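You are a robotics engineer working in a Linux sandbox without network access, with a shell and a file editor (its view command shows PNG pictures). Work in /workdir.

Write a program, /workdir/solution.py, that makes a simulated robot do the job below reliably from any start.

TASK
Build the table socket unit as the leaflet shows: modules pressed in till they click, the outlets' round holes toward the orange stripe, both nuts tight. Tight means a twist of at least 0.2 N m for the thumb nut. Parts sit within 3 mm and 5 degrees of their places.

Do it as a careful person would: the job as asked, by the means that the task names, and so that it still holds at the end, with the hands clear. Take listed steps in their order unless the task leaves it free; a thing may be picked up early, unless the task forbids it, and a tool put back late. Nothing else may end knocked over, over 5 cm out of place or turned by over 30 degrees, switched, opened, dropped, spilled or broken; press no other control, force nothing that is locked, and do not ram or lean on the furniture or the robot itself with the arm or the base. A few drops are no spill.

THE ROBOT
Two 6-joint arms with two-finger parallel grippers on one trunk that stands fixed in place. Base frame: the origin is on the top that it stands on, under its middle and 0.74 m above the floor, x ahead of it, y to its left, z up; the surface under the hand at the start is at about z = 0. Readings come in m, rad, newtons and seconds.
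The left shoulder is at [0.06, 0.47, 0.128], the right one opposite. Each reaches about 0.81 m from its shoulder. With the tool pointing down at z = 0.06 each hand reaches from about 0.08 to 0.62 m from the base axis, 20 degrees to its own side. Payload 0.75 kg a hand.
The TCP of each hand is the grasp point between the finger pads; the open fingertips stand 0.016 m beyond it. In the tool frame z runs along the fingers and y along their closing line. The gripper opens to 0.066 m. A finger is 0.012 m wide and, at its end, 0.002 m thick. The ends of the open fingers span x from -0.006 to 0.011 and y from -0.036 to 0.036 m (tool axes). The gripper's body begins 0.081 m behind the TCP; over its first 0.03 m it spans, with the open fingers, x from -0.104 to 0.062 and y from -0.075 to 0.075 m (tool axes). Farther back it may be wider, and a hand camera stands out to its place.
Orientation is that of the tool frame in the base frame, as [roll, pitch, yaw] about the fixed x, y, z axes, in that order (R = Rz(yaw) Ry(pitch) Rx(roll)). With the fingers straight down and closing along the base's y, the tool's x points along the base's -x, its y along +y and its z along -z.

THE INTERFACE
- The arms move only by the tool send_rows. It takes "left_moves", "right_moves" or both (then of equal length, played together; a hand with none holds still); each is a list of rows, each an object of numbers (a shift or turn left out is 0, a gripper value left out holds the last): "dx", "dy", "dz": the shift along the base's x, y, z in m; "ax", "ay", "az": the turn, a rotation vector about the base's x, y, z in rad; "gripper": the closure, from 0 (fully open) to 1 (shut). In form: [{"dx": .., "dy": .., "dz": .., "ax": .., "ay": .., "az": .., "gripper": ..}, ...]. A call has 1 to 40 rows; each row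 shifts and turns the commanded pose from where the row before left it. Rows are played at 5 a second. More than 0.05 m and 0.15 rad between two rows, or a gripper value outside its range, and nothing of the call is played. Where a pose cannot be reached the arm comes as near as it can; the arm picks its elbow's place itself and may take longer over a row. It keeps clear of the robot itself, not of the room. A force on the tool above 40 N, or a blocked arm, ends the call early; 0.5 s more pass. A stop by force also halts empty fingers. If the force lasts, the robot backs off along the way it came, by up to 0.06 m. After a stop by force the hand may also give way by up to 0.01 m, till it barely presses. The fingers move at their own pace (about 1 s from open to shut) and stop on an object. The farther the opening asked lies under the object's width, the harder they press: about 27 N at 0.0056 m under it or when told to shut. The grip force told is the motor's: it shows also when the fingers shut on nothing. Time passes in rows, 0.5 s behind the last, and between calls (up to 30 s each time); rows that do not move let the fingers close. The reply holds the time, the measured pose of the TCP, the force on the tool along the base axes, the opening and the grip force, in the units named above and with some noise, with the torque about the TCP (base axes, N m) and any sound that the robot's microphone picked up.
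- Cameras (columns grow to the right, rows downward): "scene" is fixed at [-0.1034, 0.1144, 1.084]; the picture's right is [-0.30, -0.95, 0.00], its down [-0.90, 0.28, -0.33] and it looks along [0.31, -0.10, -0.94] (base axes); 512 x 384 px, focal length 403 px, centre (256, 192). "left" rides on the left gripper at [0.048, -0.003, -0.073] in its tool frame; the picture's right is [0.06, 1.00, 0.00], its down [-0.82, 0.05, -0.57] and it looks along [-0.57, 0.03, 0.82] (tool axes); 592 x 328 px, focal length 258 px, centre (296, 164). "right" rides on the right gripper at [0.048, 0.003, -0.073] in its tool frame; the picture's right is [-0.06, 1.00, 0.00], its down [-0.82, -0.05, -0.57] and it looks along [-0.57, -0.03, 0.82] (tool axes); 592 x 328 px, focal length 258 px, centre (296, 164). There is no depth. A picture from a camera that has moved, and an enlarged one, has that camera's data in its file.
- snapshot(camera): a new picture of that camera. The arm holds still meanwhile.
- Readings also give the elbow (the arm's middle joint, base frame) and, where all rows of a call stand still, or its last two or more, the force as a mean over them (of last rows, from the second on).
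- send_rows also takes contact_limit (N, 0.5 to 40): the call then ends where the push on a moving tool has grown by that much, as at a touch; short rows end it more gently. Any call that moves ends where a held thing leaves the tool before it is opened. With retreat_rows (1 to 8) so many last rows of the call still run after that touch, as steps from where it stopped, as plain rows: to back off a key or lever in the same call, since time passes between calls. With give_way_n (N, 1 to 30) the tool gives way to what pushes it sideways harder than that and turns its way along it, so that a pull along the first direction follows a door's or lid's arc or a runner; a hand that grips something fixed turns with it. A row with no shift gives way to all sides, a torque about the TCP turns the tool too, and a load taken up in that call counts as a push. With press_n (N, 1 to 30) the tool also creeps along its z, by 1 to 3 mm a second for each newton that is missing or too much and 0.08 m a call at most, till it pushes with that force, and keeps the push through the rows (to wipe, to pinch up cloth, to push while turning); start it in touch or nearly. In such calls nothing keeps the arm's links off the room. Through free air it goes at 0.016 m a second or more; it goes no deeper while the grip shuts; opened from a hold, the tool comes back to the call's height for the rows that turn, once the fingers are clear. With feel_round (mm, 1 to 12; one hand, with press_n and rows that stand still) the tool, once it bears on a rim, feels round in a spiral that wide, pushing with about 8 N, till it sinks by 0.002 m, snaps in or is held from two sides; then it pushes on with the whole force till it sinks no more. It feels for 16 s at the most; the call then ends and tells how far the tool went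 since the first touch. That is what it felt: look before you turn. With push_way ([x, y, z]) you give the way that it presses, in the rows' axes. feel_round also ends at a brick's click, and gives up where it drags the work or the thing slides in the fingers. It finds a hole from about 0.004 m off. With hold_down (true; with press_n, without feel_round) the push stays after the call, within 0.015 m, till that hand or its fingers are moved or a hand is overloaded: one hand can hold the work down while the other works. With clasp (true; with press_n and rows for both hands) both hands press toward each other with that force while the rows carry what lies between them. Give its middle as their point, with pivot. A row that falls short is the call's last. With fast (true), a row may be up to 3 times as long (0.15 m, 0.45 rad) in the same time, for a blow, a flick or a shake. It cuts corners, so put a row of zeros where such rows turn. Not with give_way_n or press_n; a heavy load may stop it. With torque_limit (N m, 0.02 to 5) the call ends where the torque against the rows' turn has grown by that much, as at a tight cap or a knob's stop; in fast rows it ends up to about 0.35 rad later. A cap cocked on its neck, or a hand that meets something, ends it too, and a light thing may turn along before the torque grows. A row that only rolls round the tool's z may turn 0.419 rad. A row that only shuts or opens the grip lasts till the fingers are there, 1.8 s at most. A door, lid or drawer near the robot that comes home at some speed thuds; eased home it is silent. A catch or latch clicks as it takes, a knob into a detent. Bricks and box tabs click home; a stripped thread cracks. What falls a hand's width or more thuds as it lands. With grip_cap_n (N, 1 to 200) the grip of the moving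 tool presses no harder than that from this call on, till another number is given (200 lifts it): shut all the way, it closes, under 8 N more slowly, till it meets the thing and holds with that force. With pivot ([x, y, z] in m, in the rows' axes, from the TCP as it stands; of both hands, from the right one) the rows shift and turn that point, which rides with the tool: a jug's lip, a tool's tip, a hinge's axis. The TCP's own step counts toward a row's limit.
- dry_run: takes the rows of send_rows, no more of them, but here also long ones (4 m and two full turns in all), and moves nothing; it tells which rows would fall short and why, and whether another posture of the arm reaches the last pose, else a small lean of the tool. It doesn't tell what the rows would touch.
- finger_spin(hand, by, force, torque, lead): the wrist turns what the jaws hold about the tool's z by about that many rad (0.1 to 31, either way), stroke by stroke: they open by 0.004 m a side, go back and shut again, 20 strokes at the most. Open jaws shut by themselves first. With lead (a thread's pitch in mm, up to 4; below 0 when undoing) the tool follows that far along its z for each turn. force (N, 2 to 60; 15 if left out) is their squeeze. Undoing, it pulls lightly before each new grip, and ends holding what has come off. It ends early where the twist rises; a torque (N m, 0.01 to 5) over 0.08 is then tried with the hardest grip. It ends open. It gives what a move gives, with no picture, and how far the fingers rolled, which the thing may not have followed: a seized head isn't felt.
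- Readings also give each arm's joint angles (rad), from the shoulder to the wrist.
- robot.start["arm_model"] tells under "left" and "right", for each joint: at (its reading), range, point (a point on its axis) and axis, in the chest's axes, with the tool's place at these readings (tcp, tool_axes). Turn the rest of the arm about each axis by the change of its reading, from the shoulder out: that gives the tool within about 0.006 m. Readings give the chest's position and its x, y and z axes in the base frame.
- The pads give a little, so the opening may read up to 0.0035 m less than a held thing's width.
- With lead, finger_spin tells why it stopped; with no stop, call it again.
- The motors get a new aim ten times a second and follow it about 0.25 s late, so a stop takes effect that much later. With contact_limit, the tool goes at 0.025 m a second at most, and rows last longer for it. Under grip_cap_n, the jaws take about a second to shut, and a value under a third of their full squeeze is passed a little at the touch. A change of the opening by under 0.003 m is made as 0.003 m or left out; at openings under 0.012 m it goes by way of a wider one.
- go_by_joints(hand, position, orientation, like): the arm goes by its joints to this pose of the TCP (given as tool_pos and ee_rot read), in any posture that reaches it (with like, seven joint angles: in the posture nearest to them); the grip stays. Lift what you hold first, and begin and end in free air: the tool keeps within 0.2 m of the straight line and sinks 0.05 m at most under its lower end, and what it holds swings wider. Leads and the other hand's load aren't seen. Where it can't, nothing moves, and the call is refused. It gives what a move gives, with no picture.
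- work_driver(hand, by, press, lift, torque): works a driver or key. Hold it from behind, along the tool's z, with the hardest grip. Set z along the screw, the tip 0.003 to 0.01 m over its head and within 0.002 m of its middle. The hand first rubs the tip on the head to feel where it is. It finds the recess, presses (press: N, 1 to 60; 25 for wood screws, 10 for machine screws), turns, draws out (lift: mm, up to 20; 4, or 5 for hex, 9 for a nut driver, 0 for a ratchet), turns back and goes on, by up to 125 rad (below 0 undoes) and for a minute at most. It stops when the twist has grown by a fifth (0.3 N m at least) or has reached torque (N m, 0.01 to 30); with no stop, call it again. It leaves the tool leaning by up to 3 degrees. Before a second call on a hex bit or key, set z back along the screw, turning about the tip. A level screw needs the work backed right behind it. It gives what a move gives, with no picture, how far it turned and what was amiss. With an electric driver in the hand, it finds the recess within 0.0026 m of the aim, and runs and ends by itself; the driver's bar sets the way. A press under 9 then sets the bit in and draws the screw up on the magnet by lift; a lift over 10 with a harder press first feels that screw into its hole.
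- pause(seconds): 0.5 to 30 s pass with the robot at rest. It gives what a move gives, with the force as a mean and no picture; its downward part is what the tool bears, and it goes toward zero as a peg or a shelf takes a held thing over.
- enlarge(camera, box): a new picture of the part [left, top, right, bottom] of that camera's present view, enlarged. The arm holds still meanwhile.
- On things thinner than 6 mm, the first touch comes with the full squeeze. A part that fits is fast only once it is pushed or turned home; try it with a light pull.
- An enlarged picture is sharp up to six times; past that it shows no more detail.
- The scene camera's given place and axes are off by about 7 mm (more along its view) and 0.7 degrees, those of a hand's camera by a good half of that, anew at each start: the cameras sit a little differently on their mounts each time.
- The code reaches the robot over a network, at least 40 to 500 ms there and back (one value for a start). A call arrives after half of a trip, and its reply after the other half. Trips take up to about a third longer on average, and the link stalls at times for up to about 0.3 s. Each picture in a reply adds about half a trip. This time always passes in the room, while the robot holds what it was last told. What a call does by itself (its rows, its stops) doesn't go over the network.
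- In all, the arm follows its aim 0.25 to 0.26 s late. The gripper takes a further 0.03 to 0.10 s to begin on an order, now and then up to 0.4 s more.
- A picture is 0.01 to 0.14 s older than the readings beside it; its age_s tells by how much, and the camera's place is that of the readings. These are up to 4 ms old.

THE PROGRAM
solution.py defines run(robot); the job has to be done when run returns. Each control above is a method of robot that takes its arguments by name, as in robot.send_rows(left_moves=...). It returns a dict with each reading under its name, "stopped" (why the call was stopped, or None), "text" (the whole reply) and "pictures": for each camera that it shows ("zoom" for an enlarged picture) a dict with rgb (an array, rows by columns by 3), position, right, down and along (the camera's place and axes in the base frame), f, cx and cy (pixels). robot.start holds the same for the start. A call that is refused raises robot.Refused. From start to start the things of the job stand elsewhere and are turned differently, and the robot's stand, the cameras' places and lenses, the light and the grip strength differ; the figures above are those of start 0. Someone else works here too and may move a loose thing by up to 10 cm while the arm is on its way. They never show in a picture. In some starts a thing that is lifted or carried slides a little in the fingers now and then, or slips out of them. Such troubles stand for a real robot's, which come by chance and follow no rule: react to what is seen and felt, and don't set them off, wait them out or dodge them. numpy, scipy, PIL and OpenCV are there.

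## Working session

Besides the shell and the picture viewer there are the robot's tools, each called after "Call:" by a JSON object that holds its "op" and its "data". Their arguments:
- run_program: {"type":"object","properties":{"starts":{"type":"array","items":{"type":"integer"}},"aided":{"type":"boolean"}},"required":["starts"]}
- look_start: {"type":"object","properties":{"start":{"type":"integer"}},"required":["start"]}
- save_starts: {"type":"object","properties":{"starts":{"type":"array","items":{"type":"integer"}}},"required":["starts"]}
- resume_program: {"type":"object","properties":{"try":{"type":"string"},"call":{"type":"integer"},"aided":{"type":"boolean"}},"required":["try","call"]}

Start 0 reads:
clock: 0.0
left_tool_pos: [0.3956, 0.4704, 0.2034]
left_ee_rot: [-3.142, -0.012, -3.141]
left_ft_force: [1.1, 0.1, 0.4]
left_wrist_torque: [0.0, -0.01, 0.02]
left_width: 0.0659
left_gripper_force: 0.1
left_joint angles: [-0.002, -0.066, 0.0, 1.731, 0.0, 1.491, -0.003]
left_elbow: [0.1001, 0.4698, 0.4311]
right_tool_pos: [0.3587, -0.4102, 0.3234]
right_ee_rot: [-3.136, -0.011, 3.141]
right_ft_force: [0.7, 0.7, 0.2]
right_wrist_torque: [0.0, -0.01, 0.03]
right_width: 0.0659
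right_gripper_force: 0.1
right_joint angles: [0.199, -0.127, 0.0, 1.393, -0.002, 1.888, 0.199]
right_elbow: [0.0809, -0.4659, 0.433]
chest position: [0.0, -0.0, 0.1279]
chest axes: [[1.0, -0.0002, 0.0], [0.0002, 1.0, 0.0], [0.0, 0.0, 1.0]]
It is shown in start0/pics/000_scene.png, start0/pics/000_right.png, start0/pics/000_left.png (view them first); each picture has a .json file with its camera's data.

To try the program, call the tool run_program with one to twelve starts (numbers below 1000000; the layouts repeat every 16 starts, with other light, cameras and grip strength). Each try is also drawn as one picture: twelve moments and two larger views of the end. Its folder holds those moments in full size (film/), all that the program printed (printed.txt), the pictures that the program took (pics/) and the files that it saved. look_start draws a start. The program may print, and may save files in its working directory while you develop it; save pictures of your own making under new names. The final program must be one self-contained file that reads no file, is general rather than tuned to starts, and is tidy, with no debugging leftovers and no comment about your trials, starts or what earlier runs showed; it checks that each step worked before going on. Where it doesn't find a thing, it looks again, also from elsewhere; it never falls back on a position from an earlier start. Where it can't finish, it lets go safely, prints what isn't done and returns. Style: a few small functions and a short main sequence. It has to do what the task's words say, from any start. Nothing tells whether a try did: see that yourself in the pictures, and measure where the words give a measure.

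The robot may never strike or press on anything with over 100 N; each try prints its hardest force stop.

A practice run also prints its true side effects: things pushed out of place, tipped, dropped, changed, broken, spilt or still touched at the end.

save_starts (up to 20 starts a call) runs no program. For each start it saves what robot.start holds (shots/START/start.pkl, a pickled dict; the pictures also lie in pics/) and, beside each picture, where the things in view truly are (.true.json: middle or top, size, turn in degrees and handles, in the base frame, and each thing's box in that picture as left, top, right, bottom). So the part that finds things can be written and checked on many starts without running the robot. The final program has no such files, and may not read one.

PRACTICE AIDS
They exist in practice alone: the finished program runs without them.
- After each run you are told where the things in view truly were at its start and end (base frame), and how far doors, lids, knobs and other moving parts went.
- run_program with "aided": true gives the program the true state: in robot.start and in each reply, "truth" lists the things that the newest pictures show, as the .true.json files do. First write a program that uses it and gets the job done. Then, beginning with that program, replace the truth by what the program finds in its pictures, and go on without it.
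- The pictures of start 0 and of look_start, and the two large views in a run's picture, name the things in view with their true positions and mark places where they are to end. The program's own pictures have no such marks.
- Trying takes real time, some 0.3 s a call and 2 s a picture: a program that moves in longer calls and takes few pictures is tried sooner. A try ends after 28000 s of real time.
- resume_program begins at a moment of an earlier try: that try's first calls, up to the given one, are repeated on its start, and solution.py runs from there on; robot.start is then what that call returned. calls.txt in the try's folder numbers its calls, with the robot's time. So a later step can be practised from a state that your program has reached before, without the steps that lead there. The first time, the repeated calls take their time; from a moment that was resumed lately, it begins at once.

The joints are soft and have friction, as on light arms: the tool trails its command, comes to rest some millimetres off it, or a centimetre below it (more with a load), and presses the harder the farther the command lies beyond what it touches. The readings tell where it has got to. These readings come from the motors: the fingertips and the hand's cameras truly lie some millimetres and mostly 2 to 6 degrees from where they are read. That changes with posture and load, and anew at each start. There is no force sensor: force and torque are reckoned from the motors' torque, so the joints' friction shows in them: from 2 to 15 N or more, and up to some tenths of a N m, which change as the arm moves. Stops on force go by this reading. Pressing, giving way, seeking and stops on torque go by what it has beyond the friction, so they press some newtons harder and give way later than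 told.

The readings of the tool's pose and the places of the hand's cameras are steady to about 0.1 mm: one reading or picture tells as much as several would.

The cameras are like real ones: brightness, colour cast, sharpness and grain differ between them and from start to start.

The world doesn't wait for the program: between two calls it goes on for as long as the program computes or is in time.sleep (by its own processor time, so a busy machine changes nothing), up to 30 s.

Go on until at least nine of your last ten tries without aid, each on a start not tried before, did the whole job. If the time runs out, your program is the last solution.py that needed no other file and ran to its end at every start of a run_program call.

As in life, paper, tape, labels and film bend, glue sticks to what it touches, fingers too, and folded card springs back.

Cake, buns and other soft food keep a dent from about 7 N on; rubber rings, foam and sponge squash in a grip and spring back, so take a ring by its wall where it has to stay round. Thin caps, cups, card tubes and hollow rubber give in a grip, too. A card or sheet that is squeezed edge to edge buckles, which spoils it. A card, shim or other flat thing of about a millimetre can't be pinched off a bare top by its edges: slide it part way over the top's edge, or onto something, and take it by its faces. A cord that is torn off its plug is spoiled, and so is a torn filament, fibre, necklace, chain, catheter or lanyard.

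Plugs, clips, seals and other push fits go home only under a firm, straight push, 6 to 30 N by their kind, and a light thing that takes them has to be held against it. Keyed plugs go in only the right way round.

```bash
cd /workdir; ls -laR . | head -50; cat start0/pics/*.json; nproc; free -g; python3 -V
```

```text
.:
total 16
drwxr-xr-x  4 agent agent 4096 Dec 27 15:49 .
drwxr-xr-x 22 root  root  4096 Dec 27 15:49 ..
drwxr-xr-x  2 agent agent 4096 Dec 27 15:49 pics
drwxr-xr-x  3 agent agent 4096 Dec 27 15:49 start0

./pics:
total 8
drwxr-xr-x 2 agent agent 4096 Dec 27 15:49 .
drwxr-xr-x 4 agent agent 4096 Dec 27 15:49 ..

./start0:
total 12
drwxr-xr-x 3 agent agent 4096 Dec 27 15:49 .
drwxr-xr-x 4 agent agent 4096 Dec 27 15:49 ..
drwxr-xr-x 2 agent agent 4096 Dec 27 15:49 pics

./start0/pics:
total 872
drwxr-xr-x 2 agent agent   4096 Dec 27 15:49 .
drwxr-xr-x 3 agent agent   4096 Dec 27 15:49 ..
-rw-r--r-- 1 agent agent    198 Jan  1  1970 000_left.json
-rw-r--r-- 1 agent agent 256027 Jan  1  1970 000_left.png
-rw-r--r-- 1 agent agent    200 Jan  1  1970 000_right.json
-rw-r--r-- 1 agent agent 241943 Jan  1  1970 000_right.png
-rw-r--r-- 1 agent agent    197 Jan  1  1970 000_scene.json
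-rw-r--r-- 1 agent agent 368220 Jan  1  1970 000_scene.png
{"position": [0.3487, 0.4674, 0.2773], "right": [-0.0598, 0.9982, 0.0008], "down": [0.8239, 0.0489, 0.5646], "along": [0.5636, 0.0344, -0.8253], "f": 257.9, "cx": 296.0, "cy": 164.0, "age_s": 0.127}{"position": [0.3115, -0.4066, 0.3964], "right": [0.0598, 0.9982, -0.0051], "down": [0.823, -0.0463, 0.5661], "along": [0.5648, -0.0381, -0.8243], "f": 257.9, "cx": 296.0, "cy": 164.0, "age_s": 0.104}{"position": [-0.1034, 0.1144, 1.084], "right": [-0.3009, -0.9536, 0.0], "down": [-0.9012, 0.2844, -0.327], "along": [0.3118, -0.0984, -0.945], "f": 403.2, "cx": 256.0, "cy": 192.0, "age_s": 0.125}2
               total        used        free      shared  buff/cache   available
Mem:               3           0           3           0           0           3
Swap:              0           0           0
Python 3.13.15
```

View /workdir/start0/pics/000_scene.png

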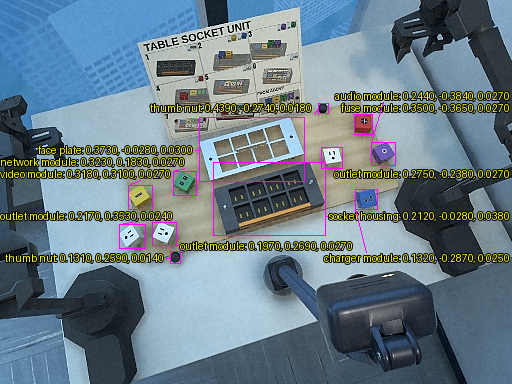

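View /workdir/start0/pics/000_right.png

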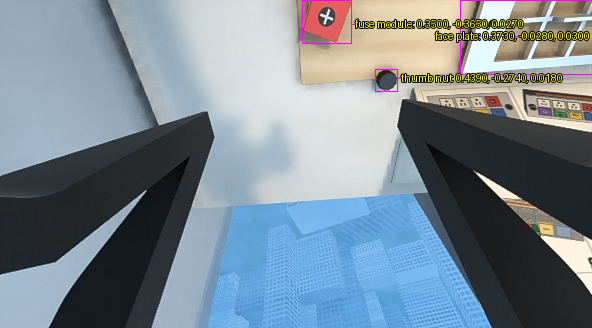

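View /workdir/start0/pics/000_left.png

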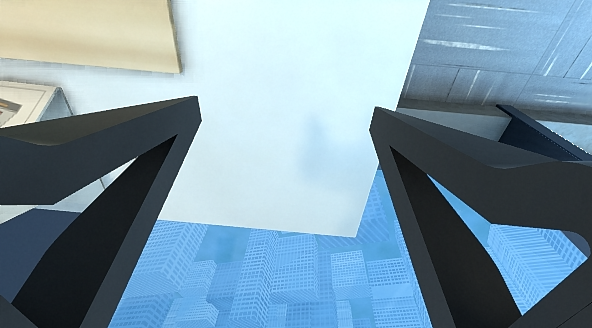

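Call:
{"op": "save_starts", "data": {"starts": [0,1,2,3,4,5,6,7,8,9,10,11,12,13,14,15]}}

```text
shots/0: start.pkl, pics/000_scene.true.json, pics/000_right.true.json, pics/000_left.true.json
shots/1: start.pkl, pics/000_scene.true.json, pics/000_right.true.json, pics/000_left.true.json
shots/2: start.pkl, pics/000_scene.true.json, pics/000_right.true.json, pics/000_left.true.json
shots/3: start.pkl, pics/000_scene.true.json, pics/000_right.true.json, pics/000_left.true.json
shots/4: start.pkl, pics/000_scene.true.json, pics/000_right.true.json, pics/000_left.true.json
shots/5: start.pkl, pics/000_scene.true.json, pics/000_right.true.json, pics/000_left.true.json
shots/6: start.pkl, pics/000_scene.true.json, pics/000_right.true.json, pics/000_left.true.json
shots/7: start.pkl, pics/000_scene.true.json, pics/000_right.true.json, pics/000_left.true.json
shots/8: start.pkl, pics/000_scene.true.json, pics/000_right.true.json, pics/000_left.true.json
shots/9: start.pkl, pics/000_scene.true.json, pics/000_right.true.json, pics/000_left.true.json
shots/10: start.pkl, pics/000_scene.true.json, pics/000_right.true.json, pics/000_left.true.json
shots/11: start.pkl, pics/000_scene.true.json, pics/000_right.true.json, pics/000_left.true.json
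shots/12: start.pkl, pics/000_scene.true.json, pics/000_right.true.json, pics/000_left.true.json
shots/13: start.pkl, pics/000_scene.true.json, pics/000_right.true.json, pics/000_left.true.json
shots/14: start.pkl, pics/000_scene.true.json, pics/000_right.true.json, pics/000_left.true.json
shots/15: start.pkl, pics/000_scene.true.json, pics/000_right.true.json, pics/000_left.true.json
```

Call:
{"op": "look_start", "data": {"start": 1}}

```text
clock: 0.0
left_tool_pos: [0.3507, 0.0402, 0.2307]
left_ee_rot: [3.128, -0.011, 3.136]
left_ft_force: [-0.1, -0.4, 0.2]
left_wrist_torque: [0.02, 0.02, 0.01]
left_width: 0.066
left_gripper_force: 0.0
left_joint angles: [0.976, 0.768, 0.0, 0.361, 0.0, 2.03, 0.97]
left_elbow: [0.2012, 0.2621, 0.3019]
right_tool_pos: [0.3238, -0.2652, 0.2931]
right_ee_rot: [-3.133, -0.011, 3.142]
right_ft_force: [-0.7, 0.1, 0.4]
right_wrist_torque: [0.01, 0.0, 0.0]
right_width: 0.066
right_gripper_force: 0.0
right_joint angles: [0.661, -0.054, 0.0, 1.417, 0.0, 1.792, 0.66]
right_elbow: [0.0939, -0.444, 0.4308]
chest position: [0.0001, 0.0, 0.1279]
chest axes: [[1.0, -0.0002, 0.0], [0.0002, 1.0, 0.0], [0.0, 0.0, 1.0]]
pictures: runs/002_start1/pics/000_scene.png, runs/002_start1/pics/000_right.png, runs/002_start1/pics/000_left.png
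```

```bash
cd /workdir; ls shots/0 shots/0/pics; cat shots/0/pics/000_scene.true.json; python3 -c "
import pickle
d=pickle.load(open('shots/0/start.pkl','rb'))
for k,v in d.items():
    if k!='pictures': print(k,repr(v))
print({k:{a:(b if a!='rgb' else b.shape) for a,b in v.items()} for k,v in d['pictures'].items()})
"; pip list 2>/dev/null
```

```text
shots/0:
pics
start.pkl

shots/0/pics:
000_left.json
000_left.png
000_left.true.json
000_right.json
000_right.png
000_right.true.json
000_scene.json
000_scene.png
000_scene.true.json
{"time_s": 0.0, "things": [{"name": "socket housing", "centre": [0.212, -0.028, 0.038], "size": [0.28, 0.125, 0.057], "yaw": -90.0, "tilt": 0, "foot_top_z": [0.009, 0.066], "box": [213, 162, 325, 235]}, {"name": "face plate", "centre": [0.373, -0.028, 0.03], "size": [0.28, 0.125, 0.026], "yaw": -90.0, "tilt": 0, "foot_top_z": [0.017, 0.043], "box": [199, 117, 304, 181]}, {"name": "fuse module", "centre": [0.35, -0.365, 0.027], "size": [0.045, 0.045, 0.036], "yaw": 158.0, "tilt": 0, "foot_top_z": [0.009, 0.045], "box": [354, 114, 372, 134]}, {"name": "outlet module", "centre": [0.197, 0.269, 0.027], "size": [0.045, 0.045, 0.036], "yaw": -39.0, "tilt": 0, "foot_top_z": [0.009, 0.045], "box": [152, 222, 176, 245]}, {"name": "outlet module", "centre": [0.275, -0.238, 0.027], "size": [0.045, 0.045, 0.036], "yaw": -98.0, "tilt": 0, "foot_top_z": [0.009, 0.045], "box": [321, 147, 342, 168]}, {"name": "outlet module", "centre": [0.217, 0.353, 0.024], "size": [0.045, 0.045, 0.036], "yaw": -162.0, "tilt": 16, "foot_top_z": [-0.001, 0.05], "box": [119, 224, 145, 248]}, {"name": "charger module", "centre": [0.132, -0.287, 0.025], "size": [0.045, 0.045, 0.036], "yaw": 176.0, "tilt": 23, "foot_top_z": [-0.001, 0.051], "box": [355, 189, 377, 209]}, {"name":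 "video module", "centre": [0.318, 0.31, 0.027], "size": [0.045, 0.045, 0.036], "yaw": 109.0, "tilt": 0, "foot_top_z": [0.009, 0.045], "box": [128, 185, 152, 209]}, {"name": "network module", "centre": [0.323, 0.183, 0.027], "size": [0.045, 0.045, 0.036], "yaw": -136.0, "tilt": 0, "foot_top_z": [0.009, 0.045], "box": [173, 171, 196, 195]}, {"name": "audio module", "centre": [0.244, -0.384, 0.027], "size": [0.045, 0.045, 0.036], "yaw": 99.0, "tilt": 0, "foot_top_z": [0.009, 0.045], "box": [371, 142, 395, 165]}, {"name": "thumb nut", "centre": [0.131, 0.259, 0.014], "size": [0.027, 0.027, 0.018], "yaw": 167.0, "tilt": 28, "foot_top_z": [-0.001, 0.029], "box": [170, 251, 180, 263]}, {"name": "thumb nut", "centre": [0.439, -0.274, 0.018], "size": [0.027, 0.027, 0.018], "yaw": -166.0, "tilt": 0, "foot_top_z": [0.009, 0.027], "box": [318, 103, 328, 113]}]}stopped None
text 'clock: 0.0\nleft_tool_pos: [0.3956, 0.4704, 0.2034]\nleft_ee_rot: [-3.142, -0.012, -3.141]\nleft_ft_force: [1.1, 0.1, 0.4]\nleft_wrist_torque: [0.0, -0.01, 0.02]\nleft_width: 0.0659\nleft_gripper_force: 0.1\nleft_joint angles: [-0.002, -0.066, 0.0, 1.731, 0.0, 1.491, -0.003]\nleft_elbow: [0.1001, 0.4698, 0.4311]\nright_tool_pos: [0.3587, -0.4102, 0.3234]\nright_ee_rot: [-3.136, -0.011, 3.141]\nright_ft_force: [0.7, 0.7, 0.2]\nright_wrist_torque: [0.0, -0.01, 0.03]\nright_width: 0.0659\nright_gripper_force: 0.1\nright_joint angles: [0.199, -0.127, 0.0, 1.393, -0.002, 1.888, 0.199]\nright_elbow: [0.0809, -0.4659, 0.433]\nchest position: [0.0, -0.0, 0.1279]\nchest axes: [[1.0, -0.0002, 0.0], [0.0002, 1.0, 0.0], [0.0, 0.0, 1.0]]'
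clock 0.0
left_tool_pos [0.3956, 0.4704, 0.2034]
left_ee_rot [-3.142, -0.012, -3.141]
left_ft_force [1.1, 0.1, 0.4]
left_wrist_torque [0.0, -0.01, 0.02]
left_width 0.0659
left_gripper_force 0.1
left_joint angles [-0.002, -0.066, 0.0, 1.731, 0.0, 1.491, -0.003]
left_elbow [0.1001, 0.4698, 0.4311]
right_tool_pos [0.3587, -0.4102, 0.3234]
right_ee_rot [-3.136, -0.011, 3.141]
right_ft_force [0.7, 0.7, 0.2]
right_wrist_torque [0.0, -0.01, 0.03]
right_width 0.0659
right_gripper_force 0.1
right_joint angles [0.199, -0.127, 0.0, 1.393, -0.002, 1.888, 0.199]
right_elbow [0.0809, -0.4659, 0.433]
chest position [0.0, -0.0, 0.1279]
chest axes [[1.0, -0.0002, 0.0], [0.0002, 1.0, 0.0], [0.0, 0.0, 1.0]]
arm_model {'left': {'at': [-0.00192, -0.06615, 0.0, 1.73067, 0.00052, 1.49051, -0.00297], 'range': [[-3.05433, 3.05433], [-1.81514, 1.22173], [0.0, 0.0], [0.03491, 3.10669], [-3.05433, 3.05433], [-1.8326, 2.19911], [-3.05433, 3.05433]], 'point': [[0.06, 0.47, -0.048], [0.06, 0.47, 0.0], [0.06, 0.47, 0.0], [0.0996, 0.4701, 0.3033], [0.2987, 0.4705, 0.2846], [0.3983, 0.4707, 0.2752], [0.3969, 0.4706, 0.1705]], 'axis': [[0.0, 0.0, -1.0], [-0.002, 1.0, 0.0], [0.0, 0.0, 0.0], [-0.002, 1.0, 0.0], [-0.9956, -0.0019, 0.0936], [-0.002, 1.0, -0.0006], [0.0134, 0.0006, 0.9999]], 'slides': [False, False, False, False, False, False, False], 'tcp': [0.3957, 0.4705, 0.0755], 'tool_axes': [[-0.9999, 0.0001, 0.0126], [0.0001, 1.0, -0.0006], [-0.0126, -0.0006, -0.9999]]}, 'right': {'at': [0.19967, -0.12706, 0.0, 1.39312, -0.00244, 1.8881, 0.19827], 'range': [[-3.05433, 3.05433], [-1.81514, 1.22173], [0.0, 0.0], [0.03491, 3.10669], [-3.05433, 3.05433], [-1.8326, 2.19911], [-3.05433, 3.05433]], 'point': [[0.06, -0.47, -0.048], [0.06, -0.47, 0.0], [0.06, -0.47, 0.0], [0.0806, -0.4658, 0.3052], [0.2676, -0.428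, 0.3652], [0.3611, -0.409, 0.3952], [0.3599, -0.4095, 0.2904]], 'axis': [[0.0, 0.0, 1.0], [-0.1984, 0.9801, 0.0], [0.0, 0.0, 0.0], [-0.1984, 0.9801, 0.0], [0.935, 0.1892, 0.3], [-0.1977, 0.9803, -0.0023], [-0.0119, -0.0048, -0.9999]], 'slides': [False, False, False, False, False, False, False], 'tcp': [0.3588, -0.41, 0.1954], 'tool_axes': [[-0.9999, 0.0001, 0.0111], [0.0001, 1.0, -0.0048], [-0.0111, -0.0048, -0.9999]]}}
{'scene': {'position': array([-0.1034,  0.1144,  1.084 ]), 'right': array([-0.3009, -0.9536,  0.    ]), 'down': array([-0.9012,  0.2844, -0.327 ]), 'along': array([ 0.3118, -0.0984, -0.945 ]), 'f': 403.2, 'cx': 256.0, 'cy': 192.0, 'age_s': 0.125, 'rgb': (384, 512, 3)}, 'right': {'position': array([ 0.3115, -0.4066,  0.3964]), 'right': array([ 0.0598,  0.9982, -0.0051]), 'down': array([ 0.823 , -0.0463,  0.5661]), 'along': array([ 0.5648, -0.0381, -0.8243]), 'f': 257.9, 'cx': 296.0, 'cy': 164.0, 'age_s': 0.104, 'rgb': (328, 592, 3)}, 'left': {'position': array([0.3487, 0.4674, 0.2773]), 'right': array([-5.980e-02,  9.982e-01,  8.000e-04]), 'down': array([0.8239, 0.0489, 0.5646]), 'along': array([ 0.5636,  0.0344, -0.8253]), 'f': 257.9, 'cx': 296.0, 'cy': 164.0, 'age_s': 0.127, 'rgb': (328, 592, 3)}}
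```

View /workdir/runs/002_start1/pics/000_scene.png

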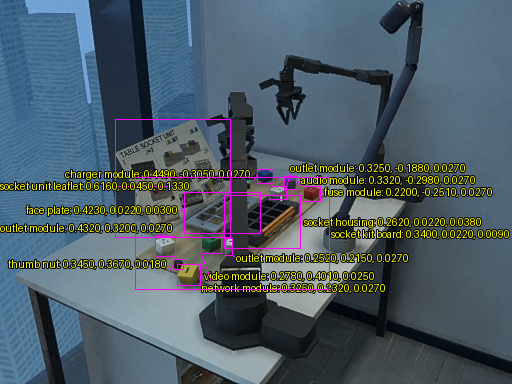

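```bash
cd /workdir; mkdir -p dev; cat > dev/mont.py <<'E'
import pickle, numpy as np, cv2, json
from PIL import Image
for g in range(4):
    ims=[]
    for s in range(4*g,4*g+4):
        d=pickle.load(open(f'shots/{s}/start.pkl','rb'))
        im=cv2.resize(d['pictures']['scene']['rgb'],None,fx=1.6,fy=1.6,interpolation=cv2.INTER_CUBIC)
        cv2.putText(im,str(s),(5,25),0,1,(255,0,0),2)
        ims.append(im)
        p=d['pictures']['scene']
        print(s,p['position'],p['along'],p['f'],p['rgb'].shape,d['left_tool_pos'],d['right_tool_pos'],d['pictures']['left']['f'],d['pictures']['left']['rgb'].shape, d['chest position'], d['arm_model']['left']['point'][1], d['arm_model']['right']['point'][1])
    Image.fromarray(np.vstack([np.hstack(ims[:2]),np.hstack(ims[2:])])).save(f'dev/m{g}.png')
E
python3 dev/mont.py
```

```text
0 [-0.1034  0.1144  1.084 ] [ 0.3118 -0.0984 -0.945 ] 403.2 (384, 512, 3) [0.3956, 0.4704, 0.2034] [0.3587, -0.4102, 0.3234] 257.9 (328, 592, 3) [0.0, -0.0, 0.1279] [0.06, 0.47, 0.0] [0.06, -0.47, 0.0]
1 [-0.53    1.3565  0.8431] [ 0.4695 -0.7781 -0.4172] 527.5 (384, 512, 3) [0.3507, 0.0402, 0.2307] [0.3238, -0.2652, 0.2931] 257.9 (328, 592, 3) [0.0001, 0.0, 0.1279] [0.06, 0.47, 0.0] [0.06, -0.47, 0.0]
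2 [-0.0289  0.064   1.0485] [ 0.2675 -0.0889 -0.9594] 441.9 (384, 512, 3) [0.3446, 0.0738, 0.2523] [0.2959, -0.1924, 0.2564] 257.9 (328, 592, 3) [0.0001, 0.0001, 0.1281] [0.06, 0.47, 0.0] [0.06, -0.47, 0.0]
3 [0.1028 0.1269 1.0571] [ 0.1586 -0.148  -0.9762] 426.2 (384, 512, 3) [0.3303, 0.1232, 0.254] [0.3095, -0.1679, 0.2336] 257.9 (328, 592, 3) [0.0001, 0.0, 0.1279] [0.06, 0.47, 0.0] [0.06, -0.47, 0.0]
4 [-0.0609  0.1975  1.406 ] [ 0.1577 -0.1433 -0.977 ] 495.4 (384, 512, 3) [0.347, 0.0605, 0.2321] [0.3178, -0.2714, 0.3069] 257.9 (328, 592, 3) [-0.0001, -0.0, 0.1279] [0.06, 0.47, 0.0] [0.06, -0.47, 0.0]
5 [-0.5775  0.8327  0.6492] [ 0.686  -0.6023 -0.4081] 527.5 (384, 512, 3) [0.3406, 0.0872, 0.2308] [0.2871, -0.2056, 0.2769] 257.9 (328, 592, 3) [-0.0, -0.0, 0.1279] [0.06, 0.47, 0.0] [0.06, -0.47, 0.0]
6 [-0.1414 -0.4216  0.9692] [ 0.4447  0.3893 -0.8067] 449.2 (384, 512, 3) [0.3967, 0.4712, 0.2803] [0.3134, -0.455, 0.2872] 257.9 (328, 592, 3) [-0.0001, 0.0, 0.128] [0.06, 0.47, 0.0] [0.06, -0.47, 0.0]
7 [0.0576 0.2621 1.0419] [ 0.1635 -0.2174 -0.9623] 382.5 (384, 512, 3) [0.2774, 0.0792, 0.2804] [0.3608, -0.2092, 0.233] 257.9 (328, 592, 3) [-0.0001, -0.0001, 0.128] [0.06, 0.47, 0.0] [0.06, -0.47, 0.0]
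8 [-0.1209 -0.104   1.0316] [ 0.3422  0.0748 -0.9366] 434.9 (384, 512, 3) [0.2767, 0.0809, 0.2807] [0.3269, -0.261, 0.2644] 257.9 (328, 592, 3) [0.0, 0.0002, 0.1281] [0.06, 0.47, 0.0] [0.06, -0.47, 0.0]
9 [-0.3579  0.9497  0.87  ] [ 0.504  -0.6859 -0.5249] 527.5 (384, 512, 3) [0.3961, 0.471, 0.2539] [0.3252, -0.4402, 0.2601] 257.9 (328, 592, 3) [0.0001, 0.0001, 0.128] [0.06, 0.47, 0.0] [0.06, -0.47, 0.0]
10 [-0.0588 -0.2284  1.3814] [ 0.2316  0.1599 -0.9596] 527.5 (384, 512, 3) [0.2731, 0.0931, 0.286] [0.2906, -0.2017, 0.2822] 257.9 (328, 592, 3) [-0.0, -0.0, 0.1279] [0.06, 0.47, 0.0] [0.06, -0.47, 0.0]
11 [0.0545 0.0667 1.0663] [ 0.1179 -0.063  -0.991 ] 354.3 (384, 512, 3) [0.342, 0.0849, 0.2581] [0.2957, -0.1934, 0.2839] 257.9 (328, 592, 3) [-0.0, -0.0, 0.1279] [0.06, 0.47, 0.0] [0.06, -0.47, 0.0]
12 [0.0078 0.0769 1.056 ] [ 0.289  -0.1568 -0.9444] 458.6 (384, 512, 3) [0.2871, 0.0258, 0.2306] [0.3865, -0.4055, 0.2934] 257.9 (328, 592, 3) [0.0, -0.0001, 0.128] [0.06, 0.47, 0.0] [0.06, -0.47, 0.0]
13 [ 0.0291 -0.2669  1.0205] [ 0.2483  0.2813 -0.9269] 362.6 (384, 512, 3) [0.3244, 0.1393, 0.2715] [0.3404, -0.0934, 0.2319] 257.9 (328, 592, 3) [-0.0001, -0.0, 0.1279] [0.06, 0.47, 0.0] [0.06, -0.47, 0.0]
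14 [-0.524   1.3698  0.7746] [ 0.4725 -0.7915 -0.3876] 527.5 (384, 512, 3) [0.3481, 0.0548, 0.2315] [0.313, -0.1634, 0.2334] 257.9 (328, 592, 3) [0.0001, 0.0, 0.128] [0.06, 0.47, 0.0] [0.06, -0.47, 0.0]
15 [-0.3415  0.6998  1.1072] [ 0.4522 -0.4892 -0.7458] 527.5 (384, 512, 3) [0.3365, 0.103, 0.2323] [0.3106, -0.1689, 0.2789] 257.9 (328, 592, 3) [0.0, 0.0001, 0.1278] [0.06, 0.47, 0.0] [0.06, -0.47, 0.0]
```

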